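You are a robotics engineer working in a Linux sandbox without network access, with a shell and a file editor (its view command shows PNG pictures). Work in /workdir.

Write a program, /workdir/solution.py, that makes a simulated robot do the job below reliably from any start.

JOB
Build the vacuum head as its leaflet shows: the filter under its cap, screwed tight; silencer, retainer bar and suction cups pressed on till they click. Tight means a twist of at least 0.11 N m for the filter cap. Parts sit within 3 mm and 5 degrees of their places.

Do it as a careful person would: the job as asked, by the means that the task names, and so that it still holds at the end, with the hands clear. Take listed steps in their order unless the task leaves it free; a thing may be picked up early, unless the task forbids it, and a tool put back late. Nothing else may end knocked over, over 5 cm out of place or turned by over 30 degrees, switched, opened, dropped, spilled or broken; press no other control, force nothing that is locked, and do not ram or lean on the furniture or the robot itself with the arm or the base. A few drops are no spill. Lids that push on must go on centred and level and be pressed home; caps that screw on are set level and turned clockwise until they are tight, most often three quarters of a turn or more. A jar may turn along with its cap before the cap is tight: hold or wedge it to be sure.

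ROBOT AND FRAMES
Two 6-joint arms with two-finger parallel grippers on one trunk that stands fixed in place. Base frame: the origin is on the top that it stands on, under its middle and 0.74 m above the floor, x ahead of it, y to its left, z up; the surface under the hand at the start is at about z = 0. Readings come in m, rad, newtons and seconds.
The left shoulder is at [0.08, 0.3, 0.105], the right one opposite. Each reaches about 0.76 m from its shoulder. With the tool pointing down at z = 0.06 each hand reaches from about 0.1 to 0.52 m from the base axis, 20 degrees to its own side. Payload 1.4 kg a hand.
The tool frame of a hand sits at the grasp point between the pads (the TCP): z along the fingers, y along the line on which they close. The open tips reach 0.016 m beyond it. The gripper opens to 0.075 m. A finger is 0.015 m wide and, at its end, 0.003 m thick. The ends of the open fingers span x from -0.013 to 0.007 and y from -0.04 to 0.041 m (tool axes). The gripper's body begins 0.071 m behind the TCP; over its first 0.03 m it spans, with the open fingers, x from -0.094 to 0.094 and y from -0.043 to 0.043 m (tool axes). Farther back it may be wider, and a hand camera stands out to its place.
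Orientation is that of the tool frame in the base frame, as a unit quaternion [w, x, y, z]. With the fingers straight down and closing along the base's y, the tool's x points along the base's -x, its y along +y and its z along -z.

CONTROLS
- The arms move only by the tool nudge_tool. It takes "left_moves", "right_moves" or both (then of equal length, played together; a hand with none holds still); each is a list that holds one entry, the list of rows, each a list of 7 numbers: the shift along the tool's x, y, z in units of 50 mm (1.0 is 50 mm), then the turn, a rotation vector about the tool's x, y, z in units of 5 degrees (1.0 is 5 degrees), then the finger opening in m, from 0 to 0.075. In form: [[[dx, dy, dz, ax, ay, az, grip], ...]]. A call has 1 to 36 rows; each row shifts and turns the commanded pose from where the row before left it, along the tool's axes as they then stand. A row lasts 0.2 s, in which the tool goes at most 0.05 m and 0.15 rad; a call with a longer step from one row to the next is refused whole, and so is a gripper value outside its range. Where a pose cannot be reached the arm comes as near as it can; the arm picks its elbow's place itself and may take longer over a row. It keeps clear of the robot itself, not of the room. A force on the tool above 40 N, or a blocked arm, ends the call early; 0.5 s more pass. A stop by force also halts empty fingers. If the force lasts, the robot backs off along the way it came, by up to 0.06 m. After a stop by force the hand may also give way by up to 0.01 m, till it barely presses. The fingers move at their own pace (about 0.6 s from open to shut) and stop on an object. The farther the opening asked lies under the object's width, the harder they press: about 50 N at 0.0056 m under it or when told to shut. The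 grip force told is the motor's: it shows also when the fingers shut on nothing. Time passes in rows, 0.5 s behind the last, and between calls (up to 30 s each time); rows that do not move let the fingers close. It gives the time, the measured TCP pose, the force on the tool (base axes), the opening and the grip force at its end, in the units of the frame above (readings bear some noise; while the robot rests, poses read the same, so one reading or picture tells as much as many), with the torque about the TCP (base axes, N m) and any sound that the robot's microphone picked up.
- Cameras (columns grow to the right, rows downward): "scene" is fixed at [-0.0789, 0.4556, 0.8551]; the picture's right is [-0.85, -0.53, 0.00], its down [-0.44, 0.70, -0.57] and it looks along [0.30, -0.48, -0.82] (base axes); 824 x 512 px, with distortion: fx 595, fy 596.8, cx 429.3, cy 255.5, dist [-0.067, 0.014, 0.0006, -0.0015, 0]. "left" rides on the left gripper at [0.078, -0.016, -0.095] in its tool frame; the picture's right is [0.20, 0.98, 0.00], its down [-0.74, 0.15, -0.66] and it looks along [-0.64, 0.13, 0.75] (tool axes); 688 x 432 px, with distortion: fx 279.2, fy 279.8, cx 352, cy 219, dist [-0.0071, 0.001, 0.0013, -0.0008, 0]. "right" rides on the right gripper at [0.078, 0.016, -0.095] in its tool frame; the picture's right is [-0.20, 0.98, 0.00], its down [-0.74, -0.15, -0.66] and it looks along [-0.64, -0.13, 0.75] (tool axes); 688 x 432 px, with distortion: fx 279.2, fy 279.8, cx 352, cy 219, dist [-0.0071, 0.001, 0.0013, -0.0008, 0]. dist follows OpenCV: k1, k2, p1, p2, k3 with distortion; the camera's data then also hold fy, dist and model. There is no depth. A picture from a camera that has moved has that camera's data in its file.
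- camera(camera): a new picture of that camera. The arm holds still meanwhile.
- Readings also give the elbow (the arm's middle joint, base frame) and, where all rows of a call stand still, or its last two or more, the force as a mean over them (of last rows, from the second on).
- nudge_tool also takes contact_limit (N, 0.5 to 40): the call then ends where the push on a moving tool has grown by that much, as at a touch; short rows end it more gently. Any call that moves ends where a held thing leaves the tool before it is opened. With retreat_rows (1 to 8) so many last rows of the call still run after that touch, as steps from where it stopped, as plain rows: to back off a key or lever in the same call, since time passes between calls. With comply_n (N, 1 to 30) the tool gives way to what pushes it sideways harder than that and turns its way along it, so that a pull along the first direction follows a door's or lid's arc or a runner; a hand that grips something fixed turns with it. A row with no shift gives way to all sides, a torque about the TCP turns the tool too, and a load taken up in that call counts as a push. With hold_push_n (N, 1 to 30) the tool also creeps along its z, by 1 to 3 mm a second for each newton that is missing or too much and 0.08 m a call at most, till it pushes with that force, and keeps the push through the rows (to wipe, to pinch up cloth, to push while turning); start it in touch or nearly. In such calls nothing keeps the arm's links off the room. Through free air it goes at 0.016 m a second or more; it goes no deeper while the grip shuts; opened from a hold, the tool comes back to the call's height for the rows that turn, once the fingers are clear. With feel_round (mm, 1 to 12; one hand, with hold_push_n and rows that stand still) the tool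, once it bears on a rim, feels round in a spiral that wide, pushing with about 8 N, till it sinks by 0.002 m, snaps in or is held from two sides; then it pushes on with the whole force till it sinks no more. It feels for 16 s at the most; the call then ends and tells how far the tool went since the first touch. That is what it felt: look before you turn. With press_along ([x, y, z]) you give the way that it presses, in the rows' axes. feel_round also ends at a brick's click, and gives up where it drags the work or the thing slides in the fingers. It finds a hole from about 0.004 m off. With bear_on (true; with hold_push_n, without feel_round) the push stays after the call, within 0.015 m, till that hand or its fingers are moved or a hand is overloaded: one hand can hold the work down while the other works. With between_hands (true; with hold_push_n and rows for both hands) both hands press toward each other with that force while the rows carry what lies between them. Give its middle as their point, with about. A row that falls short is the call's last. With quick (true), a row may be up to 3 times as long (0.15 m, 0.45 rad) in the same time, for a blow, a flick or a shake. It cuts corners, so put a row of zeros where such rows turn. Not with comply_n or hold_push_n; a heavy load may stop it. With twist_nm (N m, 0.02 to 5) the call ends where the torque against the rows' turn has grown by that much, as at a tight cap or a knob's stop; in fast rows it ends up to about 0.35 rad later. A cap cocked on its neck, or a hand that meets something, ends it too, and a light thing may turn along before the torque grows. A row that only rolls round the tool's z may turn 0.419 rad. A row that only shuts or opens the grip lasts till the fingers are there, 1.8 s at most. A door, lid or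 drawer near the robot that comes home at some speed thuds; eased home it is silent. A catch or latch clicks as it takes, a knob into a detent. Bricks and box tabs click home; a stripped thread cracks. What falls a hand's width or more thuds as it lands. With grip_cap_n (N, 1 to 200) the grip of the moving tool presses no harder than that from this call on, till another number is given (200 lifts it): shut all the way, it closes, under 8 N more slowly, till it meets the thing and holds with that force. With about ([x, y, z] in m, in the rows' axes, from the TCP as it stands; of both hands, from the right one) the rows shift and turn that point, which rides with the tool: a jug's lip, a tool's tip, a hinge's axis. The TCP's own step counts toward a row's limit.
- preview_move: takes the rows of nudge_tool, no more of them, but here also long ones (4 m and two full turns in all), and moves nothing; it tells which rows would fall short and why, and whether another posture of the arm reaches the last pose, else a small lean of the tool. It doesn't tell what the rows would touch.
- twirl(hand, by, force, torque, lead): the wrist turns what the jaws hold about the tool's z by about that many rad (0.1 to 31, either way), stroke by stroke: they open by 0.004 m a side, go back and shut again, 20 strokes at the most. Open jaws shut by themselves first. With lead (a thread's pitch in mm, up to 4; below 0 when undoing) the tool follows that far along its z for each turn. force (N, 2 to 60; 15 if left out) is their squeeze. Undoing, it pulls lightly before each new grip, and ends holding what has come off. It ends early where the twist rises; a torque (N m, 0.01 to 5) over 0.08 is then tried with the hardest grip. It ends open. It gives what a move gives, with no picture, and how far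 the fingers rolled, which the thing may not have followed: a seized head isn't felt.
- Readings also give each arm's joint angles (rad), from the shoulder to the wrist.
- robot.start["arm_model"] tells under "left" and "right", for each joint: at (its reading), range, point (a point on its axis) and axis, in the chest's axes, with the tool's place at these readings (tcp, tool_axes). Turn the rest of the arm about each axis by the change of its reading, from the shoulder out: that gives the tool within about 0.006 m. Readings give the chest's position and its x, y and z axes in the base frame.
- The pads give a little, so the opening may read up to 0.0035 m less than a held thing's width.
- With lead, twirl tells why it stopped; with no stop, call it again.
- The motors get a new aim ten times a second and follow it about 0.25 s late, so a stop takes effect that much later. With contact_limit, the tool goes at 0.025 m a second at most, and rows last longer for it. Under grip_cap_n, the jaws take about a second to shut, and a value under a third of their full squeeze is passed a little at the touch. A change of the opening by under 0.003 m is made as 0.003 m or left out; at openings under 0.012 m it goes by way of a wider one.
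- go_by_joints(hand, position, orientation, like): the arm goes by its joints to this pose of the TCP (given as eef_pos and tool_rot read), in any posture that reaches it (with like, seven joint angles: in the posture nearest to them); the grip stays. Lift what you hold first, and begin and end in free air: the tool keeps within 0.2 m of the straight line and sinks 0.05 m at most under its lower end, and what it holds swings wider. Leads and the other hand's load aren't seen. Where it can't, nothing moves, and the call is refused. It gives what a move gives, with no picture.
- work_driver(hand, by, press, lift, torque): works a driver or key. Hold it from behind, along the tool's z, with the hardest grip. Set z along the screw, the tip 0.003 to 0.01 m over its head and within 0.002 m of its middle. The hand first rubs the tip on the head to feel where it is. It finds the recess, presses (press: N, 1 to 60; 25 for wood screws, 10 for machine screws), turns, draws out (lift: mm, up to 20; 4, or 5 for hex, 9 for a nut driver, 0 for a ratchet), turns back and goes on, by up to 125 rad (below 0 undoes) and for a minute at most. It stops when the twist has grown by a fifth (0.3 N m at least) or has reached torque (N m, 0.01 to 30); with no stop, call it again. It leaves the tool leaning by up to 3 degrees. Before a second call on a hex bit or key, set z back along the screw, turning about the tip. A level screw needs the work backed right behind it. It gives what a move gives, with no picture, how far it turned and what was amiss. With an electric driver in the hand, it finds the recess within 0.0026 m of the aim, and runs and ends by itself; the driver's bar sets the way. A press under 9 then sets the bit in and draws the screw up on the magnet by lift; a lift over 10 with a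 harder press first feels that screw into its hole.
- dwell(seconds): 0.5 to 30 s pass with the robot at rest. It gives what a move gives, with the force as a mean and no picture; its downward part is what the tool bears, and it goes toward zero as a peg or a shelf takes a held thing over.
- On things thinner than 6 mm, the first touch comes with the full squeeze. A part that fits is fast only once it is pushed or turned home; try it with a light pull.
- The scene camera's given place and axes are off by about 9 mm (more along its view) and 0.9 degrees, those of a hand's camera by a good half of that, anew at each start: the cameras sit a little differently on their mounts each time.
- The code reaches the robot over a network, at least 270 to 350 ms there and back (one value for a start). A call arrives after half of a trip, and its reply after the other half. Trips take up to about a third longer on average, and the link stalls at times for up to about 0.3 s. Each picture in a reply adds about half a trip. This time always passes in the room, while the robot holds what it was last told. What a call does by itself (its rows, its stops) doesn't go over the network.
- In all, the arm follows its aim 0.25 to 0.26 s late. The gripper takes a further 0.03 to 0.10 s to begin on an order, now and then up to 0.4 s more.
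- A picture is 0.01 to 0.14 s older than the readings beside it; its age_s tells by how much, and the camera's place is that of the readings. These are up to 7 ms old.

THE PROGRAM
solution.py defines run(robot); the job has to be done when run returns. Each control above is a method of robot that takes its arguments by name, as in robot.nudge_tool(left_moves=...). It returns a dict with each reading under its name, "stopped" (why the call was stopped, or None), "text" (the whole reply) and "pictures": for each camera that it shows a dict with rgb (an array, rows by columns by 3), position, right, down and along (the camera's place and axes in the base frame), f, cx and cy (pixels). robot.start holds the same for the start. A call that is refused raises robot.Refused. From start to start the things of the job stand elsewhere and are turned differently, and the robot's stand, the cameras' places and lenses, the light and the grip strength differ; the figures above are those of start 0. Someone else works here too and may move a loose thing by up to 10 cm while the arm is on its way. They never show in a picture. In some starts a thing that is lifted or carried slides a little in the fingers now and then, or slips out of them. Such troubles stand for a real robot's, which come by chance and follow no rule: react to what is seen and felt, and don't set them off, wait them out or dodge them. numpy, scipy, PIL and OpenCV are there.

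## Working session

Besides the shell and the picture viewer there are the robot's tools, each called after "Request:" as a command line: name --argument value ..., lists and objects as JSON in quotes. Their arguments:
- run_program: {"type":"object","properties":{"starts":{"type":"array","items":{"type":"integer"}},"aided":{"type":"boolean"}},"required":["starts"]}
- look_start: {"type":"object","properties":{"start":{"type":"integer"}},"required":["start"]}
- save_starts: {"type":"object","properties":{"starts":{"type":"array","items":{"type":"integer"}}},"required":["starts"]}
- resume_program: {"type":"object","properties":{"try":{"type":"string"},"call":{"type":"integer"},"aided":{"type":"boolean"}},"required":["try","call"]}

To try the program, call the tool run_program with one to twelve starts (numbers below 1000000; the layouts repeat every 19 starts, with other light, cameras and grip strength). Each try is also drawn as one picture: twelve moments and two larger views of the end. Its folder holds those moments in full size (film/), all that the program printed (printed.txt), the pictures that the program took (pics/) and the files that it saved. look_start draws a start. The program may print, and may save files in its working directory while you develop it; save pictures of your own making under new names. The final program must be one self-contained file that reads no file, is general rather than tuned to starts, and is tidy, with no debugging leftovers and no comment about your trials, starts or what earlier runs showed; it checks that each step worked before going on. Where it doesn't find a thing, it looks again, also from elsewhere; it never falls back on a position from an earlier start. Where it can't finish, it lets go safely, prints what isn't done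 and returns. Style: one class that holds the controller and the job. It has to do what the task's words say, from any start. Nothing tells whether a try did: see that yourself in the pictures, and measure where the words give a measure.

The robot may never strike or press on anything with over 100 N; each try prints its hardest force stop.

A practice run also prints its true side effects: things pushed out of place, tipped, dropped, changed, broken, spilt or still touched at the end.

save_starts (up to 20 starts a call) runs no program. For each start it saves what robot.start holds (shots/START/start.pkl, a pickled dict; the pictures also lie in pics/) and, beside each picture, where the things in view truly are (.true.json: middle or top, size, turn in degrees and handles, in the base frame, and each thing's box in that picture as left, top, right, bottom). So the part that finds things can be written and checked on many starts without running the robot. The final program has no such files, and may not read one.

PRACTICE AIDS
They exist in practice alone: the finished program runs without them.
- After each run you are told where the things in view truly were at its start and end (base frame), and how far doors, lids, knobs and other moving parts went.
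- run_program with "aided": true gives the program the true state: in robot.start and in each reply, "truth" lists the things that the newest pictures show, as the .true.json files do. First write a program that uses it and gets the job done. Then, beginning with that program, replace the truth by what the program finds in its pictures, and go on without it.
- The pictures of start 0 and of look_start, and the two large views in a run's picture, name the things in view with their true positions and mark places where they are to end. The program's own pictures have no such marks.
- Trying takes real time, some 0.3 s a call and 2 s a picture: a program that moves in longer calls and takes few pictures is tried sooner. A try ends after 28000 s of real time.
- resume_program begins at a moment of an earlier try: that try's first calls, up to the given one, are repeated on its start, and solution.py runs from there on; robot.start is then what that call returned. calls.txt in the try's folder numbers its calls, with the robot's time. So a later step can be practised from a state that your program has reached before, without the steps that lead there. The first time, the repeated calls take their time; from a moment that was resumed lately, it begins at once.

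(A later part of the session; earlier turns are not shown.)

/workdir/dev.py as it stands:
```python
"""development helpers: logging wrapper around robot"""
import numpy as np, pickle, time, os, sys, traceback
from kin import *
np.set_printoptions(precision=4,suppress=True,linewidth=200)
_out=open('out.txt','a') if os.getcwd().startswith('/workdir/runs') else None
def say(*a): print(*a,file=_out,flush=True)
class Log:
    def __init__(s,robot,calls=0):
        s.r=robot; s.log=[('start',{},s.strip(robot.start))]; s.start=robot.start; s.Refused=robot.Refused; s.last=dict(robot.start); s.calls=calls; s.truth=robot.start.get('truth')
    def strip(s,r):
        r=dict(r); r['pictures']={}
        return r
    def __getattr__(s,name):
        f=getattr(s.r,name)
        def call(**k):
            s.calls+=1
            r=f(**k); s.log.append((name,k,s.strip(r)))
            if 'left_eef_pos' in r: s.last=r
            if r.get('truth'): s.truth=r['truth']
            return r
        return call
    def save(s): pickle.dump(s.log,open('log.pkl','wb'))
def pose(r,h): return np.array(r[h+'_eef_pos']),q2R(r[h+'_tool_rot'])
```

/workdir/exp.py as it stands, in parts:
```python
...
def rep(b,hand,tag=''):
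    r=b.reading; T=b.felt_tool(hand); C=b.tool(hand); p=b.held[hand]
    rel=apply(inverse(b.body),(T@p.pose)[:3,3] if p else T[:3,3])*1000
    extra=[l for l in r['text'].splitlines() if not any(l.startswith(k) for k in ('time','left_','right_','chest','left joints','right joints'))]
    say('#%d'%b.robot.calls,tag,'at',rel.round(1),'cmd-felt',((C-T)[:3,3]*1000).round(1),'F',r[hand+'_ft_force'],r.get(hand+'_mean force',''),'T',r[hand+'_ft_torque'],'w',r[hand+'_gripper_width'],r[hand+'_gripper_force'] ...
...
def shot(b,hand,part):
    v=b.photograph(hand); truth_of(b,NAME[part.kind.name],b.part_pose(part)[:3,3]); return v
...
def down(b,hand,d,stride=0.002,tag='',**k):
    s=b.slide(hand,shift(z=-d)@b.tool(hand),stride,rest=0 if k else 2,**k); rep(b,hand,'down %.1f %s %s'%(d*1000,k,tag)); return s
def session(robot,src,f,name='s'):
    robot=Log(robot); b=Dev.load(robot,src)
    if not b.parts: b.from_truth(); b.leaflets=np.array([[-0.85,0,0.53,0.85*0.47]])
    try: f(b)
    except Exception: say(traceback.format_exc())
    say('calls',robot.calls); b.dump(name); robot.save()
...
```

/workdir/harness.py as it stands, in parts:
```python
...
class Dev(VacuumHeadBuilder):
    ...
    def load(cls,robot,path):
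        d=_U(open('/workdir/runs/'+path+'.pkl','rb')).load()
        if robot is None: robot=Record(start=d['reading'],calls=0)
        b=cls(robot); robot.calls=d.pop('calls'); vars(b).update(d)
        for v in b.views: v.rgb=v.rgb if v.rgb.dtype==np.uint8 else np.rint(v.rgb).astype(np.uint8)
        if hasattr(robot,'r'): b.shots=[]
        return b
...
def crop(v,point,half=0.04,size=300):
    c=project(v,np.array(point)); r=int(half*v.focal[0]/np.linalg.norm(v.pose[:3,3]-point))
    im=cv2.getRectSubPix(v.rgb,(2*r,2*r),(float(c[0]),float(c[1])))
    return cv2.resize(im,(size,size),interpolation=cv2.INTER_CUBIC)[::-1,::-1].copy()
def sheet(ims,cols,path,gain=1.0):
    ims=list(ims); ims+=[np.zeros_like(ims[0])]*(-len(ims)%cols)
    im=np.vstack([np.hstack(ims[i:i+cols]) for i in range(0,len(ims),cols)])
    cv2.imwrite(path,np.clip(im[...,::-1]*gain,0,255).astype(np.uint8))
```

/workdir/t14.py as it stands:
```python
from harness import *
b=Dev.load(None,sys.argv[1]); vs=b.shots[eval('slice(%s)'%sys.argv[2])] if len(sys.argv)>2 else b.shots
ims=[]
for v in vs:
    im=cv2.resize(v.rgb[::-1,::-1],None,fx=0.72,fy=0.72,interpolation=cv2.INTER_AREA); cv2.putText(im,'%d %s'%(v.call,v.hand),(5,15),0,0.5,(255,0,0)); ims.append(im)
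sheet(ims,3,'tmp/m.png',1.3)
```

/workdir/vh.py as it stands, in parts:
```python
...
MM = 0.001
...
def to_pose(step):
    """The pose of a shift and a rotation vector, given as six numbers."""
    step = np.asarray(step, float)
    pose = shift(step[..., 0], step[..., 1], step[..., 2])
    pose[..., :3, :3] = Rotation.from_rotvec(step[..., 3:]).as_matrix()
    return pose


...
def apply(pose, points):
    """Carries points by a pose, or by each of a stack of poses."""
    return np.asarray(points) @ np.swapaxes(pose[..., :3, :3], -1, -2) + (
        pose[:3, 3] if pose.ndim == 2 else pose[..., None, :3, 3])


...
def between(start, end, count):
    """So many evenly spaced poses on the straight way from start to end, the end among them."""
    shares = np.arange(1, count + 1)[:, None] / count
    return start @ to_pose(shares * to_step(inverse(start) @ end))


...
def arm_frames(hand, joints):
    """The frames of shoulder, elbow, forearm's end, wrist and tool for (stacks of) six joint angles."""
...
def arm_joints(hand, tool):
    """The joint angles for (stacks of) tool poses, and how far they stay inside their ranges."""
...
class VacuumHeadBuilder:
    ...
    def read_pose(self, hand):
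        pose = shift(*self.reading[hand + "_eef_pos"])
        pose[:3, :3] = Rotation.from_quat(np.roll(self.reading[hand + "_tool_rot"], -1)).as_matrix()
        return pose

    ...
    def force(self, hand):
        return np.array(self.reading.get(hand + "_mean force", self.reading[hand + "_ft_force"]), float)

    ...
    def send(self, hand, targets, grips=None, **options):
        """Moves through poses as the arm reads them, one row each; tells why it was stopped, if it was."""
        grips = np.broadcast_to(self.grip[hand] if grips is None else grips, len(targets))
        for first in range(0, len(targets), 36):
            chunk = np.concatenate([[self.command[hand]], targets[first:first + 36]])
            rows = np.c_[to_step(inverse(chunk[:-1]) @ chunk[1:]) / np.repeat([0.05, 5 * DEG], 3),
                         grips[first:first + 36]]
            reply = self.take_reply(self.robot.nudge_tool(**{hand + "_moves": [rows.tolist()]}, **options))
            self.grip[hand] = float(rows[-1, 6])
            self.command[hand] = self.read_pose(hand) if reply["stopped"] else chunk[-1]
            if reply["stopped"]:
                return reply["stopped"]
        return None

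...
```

```bash
cd /workdir; cat runs/015_start0/out.txt; python3 t14.py 015_start0/s
```

```text
best 9.950483076900714
pick silencer right G [-9.6  0.  29.4] tilt 60
   truth silencer [  60.5 -192.7   10. ] {'centre': [0.354, -0.19, 0.01], 'yaw': -161.0, 'tilt': 90, 'foot_top_z': [-0.002, 0.022]}
   refit [-1.2 -0.  -2.6 -0.5 -1.6  0. ] q 0.78 80
#245 down at [  60.6 -199.1   20. ] cmd-felt [-0.7  1.7 -0.2] F [0.0, 0.1, 0.6]  T [0.0, -0.01, -0.02] w 0.0311 0.1 t 502.6 | None []
#246 shut at [  60.3 -197.7   19.9] cmd-felt [-0.5  0.3 -0.1] F [0.8, 0.1, -0.4] [0.33, -0.21, 0.04] T [0.0, 0.03, 0.0] w 0.0185 37.8 t 504.2 | None []
#247 up at [  47.8 -171.    39.6] cmd-felt [-0.9  0.8  0.8] F [-0.5, 0.2, -1.5]  T [-0.01, 0.0, 0.03] w 0.0185 38.1 t 505.9 | None []
   truth silencer [ 42.3  27.6 103. ] {'centre': [0.359, 0.031, 0.103], 'yaw': 38.0, 'tilt': 0, 'foot_top_z': [0.08, 0.125]}
   held 1 [True] [ 0.5 -0.   0.8] [-0.     0.004  0.   ] q 0.83 46 -> middle [ 42.1  28.4 102.8]
   held 2 [True, True] [0.5 0.  0.6] [-0.005  0.002  0.009] q 0.84 106 -> middle [ 42.1  28.4 102.8]
   lined up 2 [-0.13  0.25 15.58] [-0.002 -0.001  1.   ]
   truth silencer [39.1 30.2 92. ] {'centre': [0.356, 0.034, 0.092], 'yaw': 39.0, 'tilt': 1, 'foot_top_z': [0.069, 0.115]}
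#255 aimed at [39.9 32.4 69.8] cmd-felt [ 0.1  1.5 -0.3] F [0.3, 0.6, 0.5]  T [-0.01, -0.01, 0.01] w 0.0185 37.1 t 524.2 | None []
calls 255
```

View /workdir/tmp/m.png

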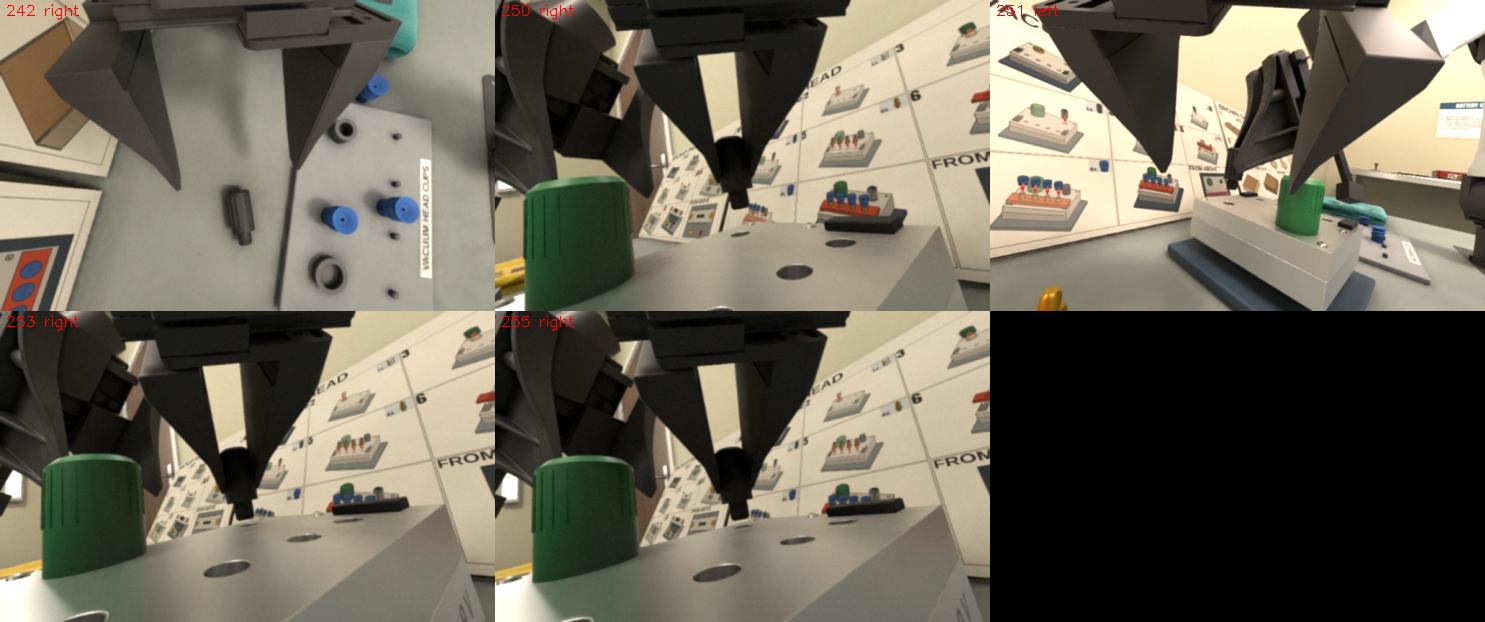

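```bash
cd /workdir; cat > solution.py <<'EOF'
import sys; sys.path.insert(0,'/workdir')
from exp import *
def f(b):
    h='right'; p=b.held[h]
    down(b,h,0.004)
    for i in range(12):
        down(b,h,0.002)
        if i%3==2: shot(b,'left',p)
        if abs(b.force(h)[2])>30: break
    say(b.reading['text']); say(list(b.reading))
def run(robot): session(robot,'015_start0/s',f)
EOF
```

```text
(no output)
```

Request:
resume_program --try "015_start0" --call 255 --aided true

```text
start 0: the program ran to its end; ended at 549 s after 17 calls; force stops 0; side effects: head silencer is still touched; picture: runs/016_start0/film.png
truly, at the start (base frame, m): vacuum head body middle [0.314, 0.008, 0.039], turned -6.0 degrees; cup stem middle [0.156, 0.168, 0.027], turned -162.0 degrees; cup stem middle [0.264, 0.373, 0.027], turned -146.0 degrees; cup stem middle [0.209, 0.141, 0.027], turned 53.0 degrees; air filter middle [0.166, -0.107, 0.017], turned 59.0 degrees; retainer bar middle [0.275, 0.26, 0.02], turned -90.0 degrees; suction cup middle [0.246, -0.334, 0.012], turned 97.0 degrees; suction cup middle [0.293, -0.102, 0.012], turned -73.0 degrees; suction cup middle [0.221, -0.22, 0.02], turned -141.0 degrees; suction cup middle [0.274, -0.203, 0.02], turned 91.0 degrees; filter cap middle [0.321, -0.252, 0.022], turned -3.0 degrees; silencer middle [0.354, -0.19, 0.01], turned -161.0 degrees; stem board middle [0.24, 0.26, 0.013], turned -90.0 degrees; box leaflet middle [0.571, -0.412, 0.133], turned -90.0 degrees; cup board middle [0.24, -0.22, 0.01], turned -90.0 degrees; backup pack leaflet middle [0.571, 0.452, 0.133], turned -90.0 degrees
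truly, at the end (base frame, m): vacuum head body middle [0.314, 0.008, 0.039], turned -6.0 degrees; cup stem middle [0.264, 0.373, 0.027], turned -146.0 degrees; cup stem middle [0.33, 0.185, 0.027], turned 172.0 degrees; air filter middle [0.281, 0.043, 0.082], turned 54.0 degrees; retainer bar middle [0.275, 0.26, 0.02], turned -90.0 degrees; suction cup middle [0.246, -0.334, 0.012], turned 97.0 degrees; suction cup middle [0.293, -0.102, 0.012], turned -73.0 degrees; suction cup middle [0.221, -0.22, 0.02], turned -141.0 degrees; suction cup middle [0.274, -0.203, 0.02], turned 91.0 degrees; filter cap middle [0.282, 0.043, 0.086], turned -59.0 degrees; silencer middle [0.359, 0.036, 0.077], turned 39.0 degrees; stem board middle [0.24, 0.26, 0.013], turned -90.0 degrees; vacuum head leaflet middle [0.571, 0.02, 0.133], turned -90.0 degrees; cup board middle [0.24, -0.22, 0.01], turned -90.0 degrees; yellow t-shirt middle [0.265, 0.519, 0.011], its own corners (two of the hem, then the upper outer ends) [[0.385, 0.543, 0.013], [0.383, 0.478, 0.009], [0.297, 0.449, 0.009], [0.298, 0.592, 0.011]], the middle of its top edge [0.39, 0.522, 0.008], 27% lying open; backup pack leaflet middle [0.571, 0.452, 0.133], turned -90.0 degrees
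```

```bash
cd /workdir; cat runs/016_start0/out.txt
```

```text
#256 down 4.0 {}  at [40.2 32.  65.7] cmd-felt [-0.3  1.9 -0.2] F [-0.4, 0.0, -0.8] [0.1, 0.07, 0.62] T [0.01, -0.02, 0.0] w 0.0185 38.1 t 526.6 | None []
#257 down 2.0 {}  at [39.8 32.5 63.8] cmd-felt [ 0.1  1.4 -0.3] F [0.3, -0.3, 0.6] [0.3, -0.24, 0.62] T [0.0, 0.04, -0.01] w 0.0185 37.6 t 528.3 | None []
#258 down 2.0 {}  at [40.5 32.6 61.3] cmd-felt [-0.6  1.3  0.2] F [0.5, 0.2, -0.5] [0.1, 0.04, -0.08] T [-0.04, 0.02, 0.02] w 0.0185 38.1 t 529.9 | None []
#259 down 2.0 {}  at [40.3 32.2 58.6] cmd-felt [-0.3  1.6  0.9] F [0.0, 0.2, 1.1] [0.17, -0.13, 0.64] T [-0.02, -0.01, 0.0] w 0.0185 38.2 t 531.6 | None []
   truth silencer [40.  30.4 81. ] {'centre': [0.357, 0.034, 0.081], 'yaw': 39.0, 'tilt': 1, 'foot_top_z': [0.058, 0.104]}
#261 down 2.0 {}  at [41.  32.2 57.5] cmd-felt [-1.   1.7 -0. ] F [0.1, 0.2, -0.2] [0.17, -0.07, 0.39] T [0.0, 0.02, -0.03] w 0.0185 37.7 t 533.8 | None []
#262 down 2.0 {}  at [41.  32.5 55.7] cmd-felt [-1.1  1.5 -0.1] F [-1.3, -1.3, 3.2] [-1.68, -2.46, 2.47] T [-0.07, 0.07, 0.0] w 0.0185 38.1 t 535.4 | None []
#263 down 2.0 {}  at [41.  32.6 55.3] cmd-felt [-0.9  1.4 -1.8] F [-1.6, -2.8, 5.0] [-2.45, -3.99, 5.86] T [-0.13, 0.06, 0.01] w 0.0185 37.9 t 537.1 | None []
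   truth silencer [39.9 31.3 78. ] {'centre': [0.357, 0.035, 0.078], 'yaw': 39.0, 'tilt': 1, 'foot_top_z': [0.055, 0.101]}
#265 down 2.0 {}  at [41.6 32.5 54.7] cmd-felt [-1.4  1.6 -3.2] F [-5.3, -6.0, 7.7] [-5.12, -6.53, 8.36] T [-0.15, 0.1, 0.0] w 0.0185 38.3 t 539.3 | None []
#266 down 2.0 {}  at [41.4 33.  54.5] cmd-felt [-1.2  1.2 -4.9] F [-6.1, -8.3, 9.3] [-6.35, -7.43, 9.86] T [-0.18, 0.15, -0.01] w 0.0185 38.4 t 541.0 | None []
#267 down 2.0 {}  at [41.5 34.  53.9] cmd-felt [-1.4  0.3 -6.3] F [-8.9, -12.0, 13.3] [-9.34, -11.28, 13.15] T [-0.16, 0.1, -0.06] w 0.0185 37.9 t 542.6 | None []
   truth silencer [40.9 31.5 78. ] {'centre': [0.358, 0.035, 0.078], 'yaw': 39.0, 'tilt': 1, 'foot_top_z': [0.055, 0.1]}
#269 down 2.0 {}  at [41.9 35.2 53.6] cmd-felt [-1.8 -0.7 -7.9] F [-8.8, -12.4, 14.2] [-9.73, -12.03, 14.03] T [-0.08, 0.06, -0.03] w 0.0185 38.2 t 544.8 | None []
#270 down 2.0 {}  at [42.4 36.  53.2] cmd-felt [-2.3 -1.2 -9.4] F [-10.6, -12.0, 15.4] [-10.2, -12.06, 14.95] T [-0.1, 0.04, -0.04] w 0.0185 37.8 t 546.5 | None []
#271 down 2.0 {}  at [43.  37.  52.8] cmd-felt [ -2.8  -2.1 -10.9] F [-11.5, -13.3, 14.5] [-11.15, -14.49, 16.35] T [-0.09, 0.05, -0.01] w 0.0185 37.9 t 548.1 | None []
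   truth silencer [41.8 32.6 77. ] {'centre': [0.359, 0.036, 0.077], 'yaw': 39.0, 'tilt': 6, 'foot_top_z': [0.054, 0.101]}
time: 548.1
left_eef_pos: [0.2983, 0.1177, 0.1274]
left_tool_rot: [0.393, 0.45, 0.772, -0.217]
left_ft_force: [0.6, 0.9, 1.2]
left_mean force: [0.13, 0.04, 0.24]
left_ft_torque: [-0.03, -0.01, 0.02]
left_gripper_width: 0.0751
left_gripper_force: 0.0
left_joint angles: [0.463, -0.482, 0.0, 2.407, 0.368, 1.122, -0.387]
left_elbow: [-0.032, 0.3461, 0.3389]
right_eef_pos: [0.3564, 0.0309, 0.0827]
right_tool_rot: [0.459, -0.397, 0.757, 0.242]
right_ft_force: [-11.5, -13.3, 14.5]
right_mean force: [-11.15, -14.49, 16.35]
right_ft_torque: [-0.09, 0.05, -0.01]
right_gripper_width: 0.0185
right_gripper_force: 37.9
right_joint angles: [0.789, 0.077, 0.0, 2.302, -0.321, 1.412, -0.08]
right_elbow: [0.0879, -0.272, 0.3681]
right joints allow a turn about the tool's z of: [2.094, -1.92]
chest position: [-0.0001, 0.0001, 0.105]
chest axes: [[1.0, 0.0, 0.0002], [0.0, 1.0, 0.0], [-0.0002, 0.0, 1.0]]
['stopped', 'text', 'time', 'left_eef_pos', 'left_tool_rot', 'left_ft_force', 'left_mean force', 'left_ft_torque', 'left_gripper_width', 'left_gripper_force', 'left_joint angles', 'left_elbow', 'right_eef_pos', 'right_tool_rot', 'right_ft_force', 'right_mean force', 'right_ft_torque', 'right_gripper_width', 'right_gripper_force', 'right_joint angles', 'right_elbow', "right joints allow a turn about the tool's z of", 'chest position', 'chest axes', 'truth', 'pictures']
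calls 272
```

```bash
cd /workdir; cat > t17.py <<'EOF'
from exp import *
b=Dev.load(None,'015_start0/s'); log=pickle.load(open('runs/016_start0/log.pkl','rb')); h='right'
cmd=b.command[h]
def jac(hand,q):
    T=arm_frames(hand,q)[-1]; J=np.zeros((6,6))
    for k in range(6):
        U=arm_frames(hand,q+1e-5*np.eye(6)[k])[-1]
        J[:3,k]=(U[:3,3]-T[:3,3])/1e-5; J[3:,k]=Rotation.from_matrix(U[:3,:3]@T[:3,:3].T).as_rotvec()/1e-5
    return J
for n,k,r in log[1:]:
    if n!='nudge_tool': continue
    for row in k[h+'_moves'][0]: cmd=cmd@to_pose(np.array(row[:6])*np.repeat([.05,5*DEG],3))
    qc=arm_joints(h,cmd)[0]; b.reading=r; qa=arm_joints(h,b.read_pose(h))[0]
    tau=jac(h,qa).T@np.r_[r[h+'_mean force'],r[h+'_ft_torque']]
    print('dq',((qa-qc)*1000).round(1),'tau',tau.round(2),np.array(r[h+'_joint angles']))
EOF
python3 t17.py
```

```text
dq [-3.7 -3.9 -2.  12.1 -2.1 -6. ] tau [-0.01 -0.28 -0.31 -0.15  0.   -0.01] [ 0.789  0.035  0.     2.253 -0.197  1.415 -0.084]
dq [-1.4 -4.1  0.2  7.4  0.1 -5.7] tau [-0.18 -0.23 -0.24 -0.09  0.05  0.02] [ 0.789  0.04   0.     2.258 -0.209  1.417 -0.084]
dq [-2.1 -0.6 -4.1 11.3  0.9 -6.1] tau [-0.    0.07  0.05  0.04 -0.   -0.02] [ 0.789  0.045  0.     2.262 -0.216  1.417 -0.084]
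dq [-1.8 -1.2  1.   5.3  1.9 -6.2] tau [-0.09 -0.26 -0.26 -0.12  0.04 -0.03] [ 0.789  0.051  0.     2.267 -0.227  1.417 -0.084]
dq [-3.7 -1.6 -2.8  9.6  0.2 -7.1] tau [-0.11 -0.15 -0.16 -0.07  0.04  0.02] [ 0.789  0.054  0.     2.271 -0.234  1.417 -0.084]
dq [-2.9 -1.2 -3.3  9.1  1.8 -5.1] tau [-0.17 -0.88 -0.07  0.1   0.01  0.01] [ 0.789  0.059  0.     2.276 -0.246  1.417 -0.084]
dq [-1.9 -5.6 -2.6  8.6  3.4 -5.8] tau [-0.36 -2.24 -0.94 -0.25  0.05 -0.04] [ 0.789  0.059  0.     2.279 -0.253  1.419 -0.084]
dq [-3.4 -8.4 -4.  10.5  2.2 -7.4] tau [-0.25 -3.17 -0.86 -0.1  -0.06  0.02] [ 0.787  0.059  0.     2.285 -0.262  1.417 -0.084]
dq [ -2.9 -12.1  -5.2  12.2   1.2  -7.1] tau [-0.12 -3.71 -0.98 -0.1  -0.15  0.07] [ 0.789  0.061  0.     2.286 -0.267  1.417 -0.084]
dq [ -2.3 -12.9  -8.1  12.7   0.3  -6.6] tau [-0.32 -5.05 -0.98 -0.04 -0.13  0.08] [ 0.791  0.065  0.     2.29  -0.279  1.417 -0.082]
dq [ -2.6 -13.7  -9.2   8.3  -2.9  -6.5] tau [-0.38 -5.49 -1.18 -0.19 -0.16  0.07] [ 0.789  0.068  0.     2.293 -0.293  1.415 -0.082]
dq [ -3.6 -15.7  -6.7  -0.6  -5.2  -5.4] tau [-0.24 -5.88 -1.45 -0.36 -0.21  0.07] [ 0.789  0.072  0.     2.3   -0.311  1.412 -0.08 ]
dq [ -3.5 -15.9  -9.2  -2.6  -5.9  -5.4] tau [-0.62 -6.42 -1.32 -0.29 -0.14  0.04] [ 0.789  0.077  0.     2.302 -0.321  1.412 -0.08 ]
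```

```bash
cd /workdir; cat >> exp.py <<'EOF'
def jac(hand,q,point):
    T=arm_frames(hand,q)[-1]; U=arm_frames(hand,q+1e-5*np.eye(6))[-1]
    return np.c_[(apply(U,[point])[:,0]-apply(T,point))/1e-5,Rotation.from_matrix(U[:,:3,:3]@T[:3,:3].T).as_rotvec()/1e-5].T
KP=np.array([400,400,200,30,30,30.])
def ff(b,h,base,point,F,K=KP):
    q=arm_joints(h,base)[0]; return arm_frames(h,q+jac(h,q,point)[:3].T@F/K)[-1]
def jrep(b,h):
    r=b.reading; qc=arm_joints(h,b.command[h])[0]; qa=np.delete(r[h+'_joint angles'],2); qa=arm_joints(h,b.read_pose(h))[0]
    tau=jac(h,qa,np.zeros(3)).T@np.r_[b.force(h),r[h+'_ft_torque']]; say('      dq',((qa-qc)*1000).round(1),'tau',tau.round(2))
EOF
cat > solution.py <<'EOF'
import sys; sys.path.insert(0,'/workdir')
from exp import *
def f(b):
    h='right'; p=b.held[h]
    down(b,h,0.015); jrep(b,h); base=b.command[h]; pt=p.pose[:3,3]
    for F in (3,6,9,12,15,18,21,24,27,30):
        T=ff(b,h,base,pt,np.array([0,0,-F])); s=b.send(h,np.array([*between(b.command[h],T,2),T,T])); rep(b,h,'F %d'%F); jrep(b,h)
        if F%6==0: shot(b,'left',p)
        if s: break
def run(robot): session(robot,'015_start0/s',f)
EOF
```

```text
(no output)
```

Request:
resume_program --try "015_start0" --call 255 --aided true

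```text
start 0: the program ran to its end; ended at 547 s after 16 calls; force stops 0; side effects: head silencer is still touched; picture: runs/017_start0/film.png
truly, at the start (base frame, m): vacuum head body middle [0.314, 0.008, 0.039], turned -6.0 degrees; cup stem middle [0.156, 0.168, 0.027], turned -162.0 degrees; cup stem middle [0.264, 0.373, 0.027], turned -146.0 degrees; cup stem middle [0.209, 0.141, 0.027], turned 53.0 degrees; air filter middle [0.166, -0.107, 0.017], turned 59.0 degrees; retainer bar middle [0.275, 0.26, 0.02], turned -90.0 degrees; suction cup middle [0.246, -0.334, 0.012], turned 97.0 degrees; suction cup middle [0.293, -0.102, 0.012], turned -73.0 degrees; suction cup middle [0.221, -0.22, 0.02], turned -141.0 degrees; suction cup middle [0.274, -0.203, 0.02], turned 91.0 degrees; filter cap middle [0.321, -0.252, 0.022], turned -3.0 degrees; silencer middle [0.354, -0.19, 0.01], turned -161.0 degrees; stem board middle [0.24, 0.26, 0.013], turned -90.0 degrees; box leaflet middle [0.571, -0.412, 0.133], turned -90.0 degrees; cup board middle [0.24, -0.22, 0.01], turned -90.0 degrees; backup pack leaflet middle [0.571, 0.452, 0.133], turned -90.0 degrees
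truly, at the end (base frame, m): vacuum head body middle [0.314, 0.008, 0.039], turned -6.0 degrees; cup stem middle [0.264, 0.373, 0.027], turned -146.0 degrees; cup stem middle [0.33, 0.185, 0.027], turned 172.0 degrees; air filter middle [0.281, 0.043, 0.082], turned 54.0 degrees; retainer bar middle [0.275, 0.26, 0.02], turned -90.0 degrees; suction cup middle [0.246, -0.334, 0.012], turned 97.0 degrees; suction cup middle [0.293, -0.102, 0.012], turned -73.0 degrees; suction cup middle [0.221, -0.22, 0.02], turned -141.0 degrees; suction cup middle [0.274, -0.203, 0.02], turned 91.0 degrees; filter cap middle [0.282, 0.043, 0.086], turned -59.0 degrees; silencer middle [0.357, 0.034, 0.077], turned 39.0 degrees; stem board middle [0.24, 0.26, 0.013], turned -90.0 degrees; vacuum head leaflet middle [0.571, 0.02, 0.133], turned -90.0 degrees; cup board middle [0.24, -0.22, 0.01], turned -90.0 degrees; yellow t-shirt middle [0.265, 0.519, 0.011], its own corners (two of the hem, then the upper outer ends) [[0.385, 0.543, 0.013], [0.383, 0.478, 0.009], [0.297, 0.449, 0.009], [0.298, 0.592, 0.011]], the middle of its top edge [0.39, 0.522, 0.008], 27% lying open; backup pack leaflet middle [0.571, 0.452, 0.133], turned -90.0 degrees
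```

```bash
cd /workdir; cat runs/017_start0/out.txt
```

```text
#256 down 15.0 {}  at [41.  32.6 55.5] cmd-felt [-1.   1.4 -0.9] F [-1.2, -2.1, 2.6] [-1.5, -2.76, 3.22] T [-0.1, 0.06, -0.03] w 0.0185 38.1 t 527.6 | None []
      dq [-3.1 -2.7 -5.1 12.1  0.2 -7.5] tau [-0.35 -1.18 -0.34 -0.01  0.09 -0.01]
#257 F 3 at [41.3 32.  54.9] cmd-felt [-4.2 -1.6 -7.7] F [-2.6, -2.8, 7.0] [-2.41, -3.58, 6.99] T [-0.11, 0.06, 0.0] w 0.0185 38.0 t 529.3 | None []
      dq [ -4.1  -8.2   2.  -27.5   0.4  -5.3] tau [-0.27 -2.73 -1.5  -0.53 -0.   -0.01]
#258 F 6 at [40.6 32.1 54.1] cmd-felt [ -6.8  -5.7 -14.2] F [-2.6, -3.9, 8.3] [-2.78, -3.52, 8.61] T [-0.1, 0.08, 0.0] w 0.0185 38.2 t 530.9 | None []
      dq [ -2.9 -10.3  -3.6 -47.   -1.3  -6.1] tau [-0.13 -3.39 -2.08 -0.79 -0.09  0.02]
   truth silencer [40.  30.4 78. ] {'centre': [0.357, 0.034, 0.078], 'yaw': 39.0, 'tilt': 2, 'foot_top_z': [0.055, 0.101]}
#260 F 9 at [41.3 31.5 53.1] cmd-felt [-10.8  -9.  -20.4] F [-4.8, -5.7, 11.5] [-4.87, -5.96, 12.3] T [-0.13, 0.03, -0.05] w 0.0185 37.9 t 533.1 | None []
      dq [ -6.6 -11.9  -4.1 -76.7  -7.1  -7.7] tau [-0.22 -4.87 -2.66 -1.01 -0.08  0.01]
#261 F 12 at [40.1 31.9 52.5] cmd-felt [-13.1 -13.5 -26.7] F [-5.0, -5.6, 12.6] [-4.85, -6.48, 13.39] T [-0.01, 0.07, 0.0] w 0.0185 38.0 t 534.8 | None []
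      dq [  -3.8  -15.9   -3.3 -105.9   -7.3   -6.2] tau [-0.32 -5.37 -3.04 -1.22 -0.13  0.06]
   truth silencer [40.  30.4 78. ] {'centre': [0.357, 0.034, 0.078], 'yaw': 39.0, 'tilt': 2, 'foot_top_z': [0.055, 0.1]}
#263 F 15 at [39.9 31.7 51.7] cmd-felt [-16.5 -17.6 -32.7] F [-4.1, -5.6, 15.5] [-4.81, -5.95, 15.72] T [-0.05, 0.04, -0.03] w 0.0185 37.7 t 537.0 | None []
      dq [  -3.5  -18.1   -6.9 -129.3   -8.3   -6. ] tau [-0.2  -6.33 -4.08 -1.72 -0.16  0.05]
#264 F 18 at [39.7 30.5 49.5] cmd-felt [-20.  -20.8 -37.3] F [-3.9, -4.8, 16.0] [-4.44, -5.62, 16.3] T [-0.03, -0.01, -0.02] w 0.0185 37.5 t 538.6 | None ['heard: snap']
      dq [  -5.9  -19.5   -8.9 -150.7  -12.3   -6.1] tau [-0.22 -6.6  -4.46 -1.93 -0.15  0.01]
   truth silencer [40.  30.4 77. ] {'centre': [0.357, 0.034, 0.077], 'yaw': 39.0, 'tilt': 1, 'foot_top_z': [0.054, 0.099]}
#266 F 21 at [39.  30.7 48.6] cmd-felt [-23.1 -25.5 -42.9] F [-2.3, -3.5, 16.4] [-2.45, -3.65, 16.49] T [-0.03, 0.11, 0.01] w 0.0185 38.0 t 540.8 | None []
      dq [  -2.1  -22.   -10.  -178.    -7.    -3.7] tau [-0.26 -6.66 -5.25 -2.32 -0.16  0.06]
#267 F 24 at [38.9 30.9 47.3] cmd-felt [-26.9 -30.3 -47.9] F [-1.2, -2.6, 17.0] [-1.06, -2.28, 16.8] T [-0.05, 0.1, 0.03] w 0.0185 37.6 t 542.5 | None []
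      dq [  -1.4  -21.9  -13.7 -203.6   -7.6   -3.4] tau [-0.29 -6.83 -5.92 -2.68 -0.12  0.02]
   truth silencer [40.  30.4 77. ] {'centre': [0.357, 0.034, 0.077], 'yaw': 39.0, 'tilt': 0, 'foot_top_z': [0.054, 0.099]}
#269 F 27 at [38.6 30.3 44.1] cmd-felt [-30.6 -34.4 -50.9] F [-1.4, -1.3, 16.8] [-1.02, -1.95, 17.1] T [0.06, 0.0, -0.01] w 0.0185 37.8 t 544.6 | None []
      dq [  -2.4  -18.8  -16.4 -227.4  -10.8   -3.7] tau [-0.25 -7.1  -6.22 -2.9  -0.13  0.03]
#270 F 30 at [37.7 28.1 41.3] cmd-felt [-33.8 -37.4 -54.2] F [1.9, 1.1, 17.6] [0.33, -0.23, 17.22] T [0.0, 0.03, -0.05] w 0.0185 38.0 t 546.3 | None []
      dq [  -2.8  -22.1  -16.4 -245.9   -9.2   -2.2] tau [-0.22 -7.12 -6.81 -3.18 -0.09  0.03]
   truth silencer [40.  30.4 77. ] {'centre': [0.357, 0.034, 0.077], 'yaw': 39.0, 'tilt': 0, 'foot_top_z': [0.054, 0.099]}
calls 271
```

```bash
cd /workdir; cat > t18.py <<'EOF'
from harness import *
b=Dev.load(None,sys.argv[1]); P=apply(b.body,np.array(eval(sys.argv[2]))*MM)
sheet([crop(v,P,float(sys.argv[3]) if len(sys.argv)>3 else 0.05,300) for v in b.shots],5,'tmp/m.png',1.3)
EOF
python3 t18.py 017_start0/s "[40,31,85]"
```

```text
(no output)
```

View /workdir/tmp/m.png

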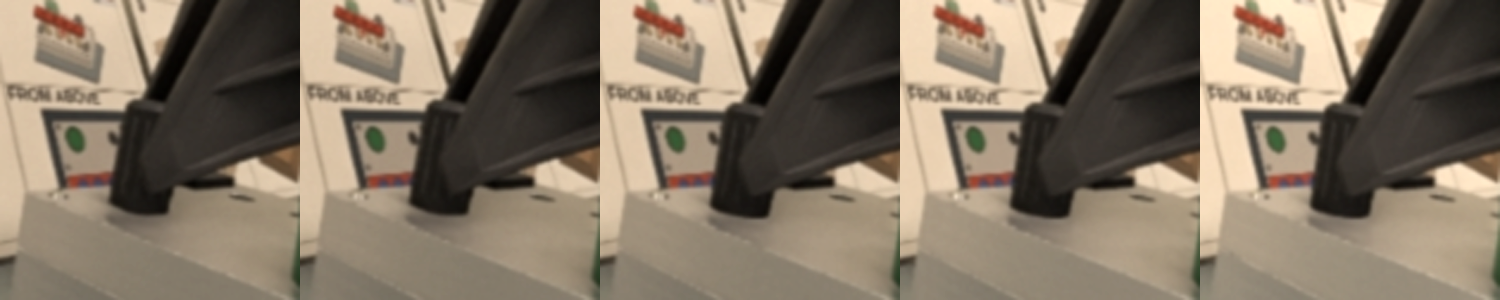

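```bash
cd /workdir; cat > t17.py <<'EOF'
from exp import *
b=Dev.load(None,'015_start0/s'); print({h:e[6:12] for h,e in b.errors.items()})
for run in ('016','017'):
  log=pickle.load(open('runs/%s_start0/log.pkl'%run,'rb')); h='right'; q0=None
  for n,k,r in log[1:]:
    if n!='nudge_tool': continue
    b.reading=r; qa=arm_joints(h,b.read_pose(h))[0]
    tau=jac(h,qa,np.zeros(3)).T@np.r_[r[h+'_mean force'],r[h+'_ft_torque']]
    if r[h+'_mean force'][2]<2: continue
    if q0 is None: q0=qa
    print('dq',((qa-q0)*1000).round(1),'tau',tau.round(2))
EOF
python3 t17.py
```

```text
{'left': array([0.    , 0.0006, 0.0008, 0.0061, 0.0317, 0.    ]), 'right': array([0.    , 0.0011, 0.0008, 0.0072, 0.0161, 0.    ])}
dq [0. 0. 0. 0. 0. 0.] tau [-0.17 -0.88 -0.07  0.1   0.01  0.01]
dq [ 1.   0.   5.3 -9.5  1.7 -0.6] tau [-0.36 -2.24 -0.94 -0.25  0.05 -0.04]
dq [ -0.4   1.6   8.4 -16.5   0.6  -2.2] tau [-0.25 -3.17 -0.86 -0.1  -0.06  0.02]
dq [  0.2   2.4  11.7 -23.9  -0.4  -1.8] tau [-0.12 -3.71 -0.98 -0.1  -0.15  0.07]
dq [  1.    6.3  13.2 -32.4  -1.2  -1.3] tau [-0.32 -5.05 -0.98 -0.04 -0.13  0.08]
dq [  0.7  10.1  16.5 -45.8  -4.3  -1.2] tau [-0.38 -5.49 -1.18 -0.19 -0.16  0.07]
dq [ -0.2  13.   23.3 -63.8  -6.5  -0. ] tau [-0.24 -5.88 -1.45 -0.36 -0.21  0.07]
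dq [  0.   17.5  24.9 -74.8  -7.1   0. ] tau [-0.62 -6.42 -1.32 -0.29 -0.14  0.04]
dq [0. 0. 0. 0. 0. 0.] tau [-0.35 -1.18 -0.34 -0.01  0.09 -0.01]
dq [ -1.   -2.3  13.3 -20.    1.4   2.2] tau [-0.27 -2.73 -1.5  -0.53 -0.   -0.01]
dq [  0.2  -1.1  14.  -19.8   0.9   1.4] tau [-0.13 -3.39 -2.08 -0.79 -0.09  0.02]
dq [ -3.5   0.5  19.6 -29.9  -3.8  -0.3] tau [-0.22 -4.87 -2.66 -1.01 -0.08  0.01]
dq [ -0.7  -0.3  26.6 -39.4  -2.8   1.2] tau [-0.32 -5.37 -3.04 -1.22 -0.13  0.06]
dq [ -0.4   0.7  29.2 -43.1  -2.6   1.3] tau [-0.2  -6.33 -4.08 -1.72 -0.16  0.05]
dq [ -2.8   2.5  33.5 -44.9  -5.4   1.2] tau [-0.22 -6.6  -4.46 -1.93 -0.15  0.01]
dq [  1.    3.3  38.5 -52.6   1.    3.5] tau [-0.26 -6.66 -5.25 -2.32 -0.16  0.06]
dq [  1.7   6.6  41.1 -58.5   1.6   3.8] tau [-0.29 -6.83 -5.92 -2.68 -0.12  0.02]
dq [  0.7  12.9  44.6 -62.7  -0.4   3.5] tau [-0.25 -7.1  -6.22 -2.9  -0.13  0.03]
dq [  0.3  12.8  50.8 -61.5   2.4   4.9] tau [-0.22 -7.12 -6.81 -3.18 -0.09  0.03]
```

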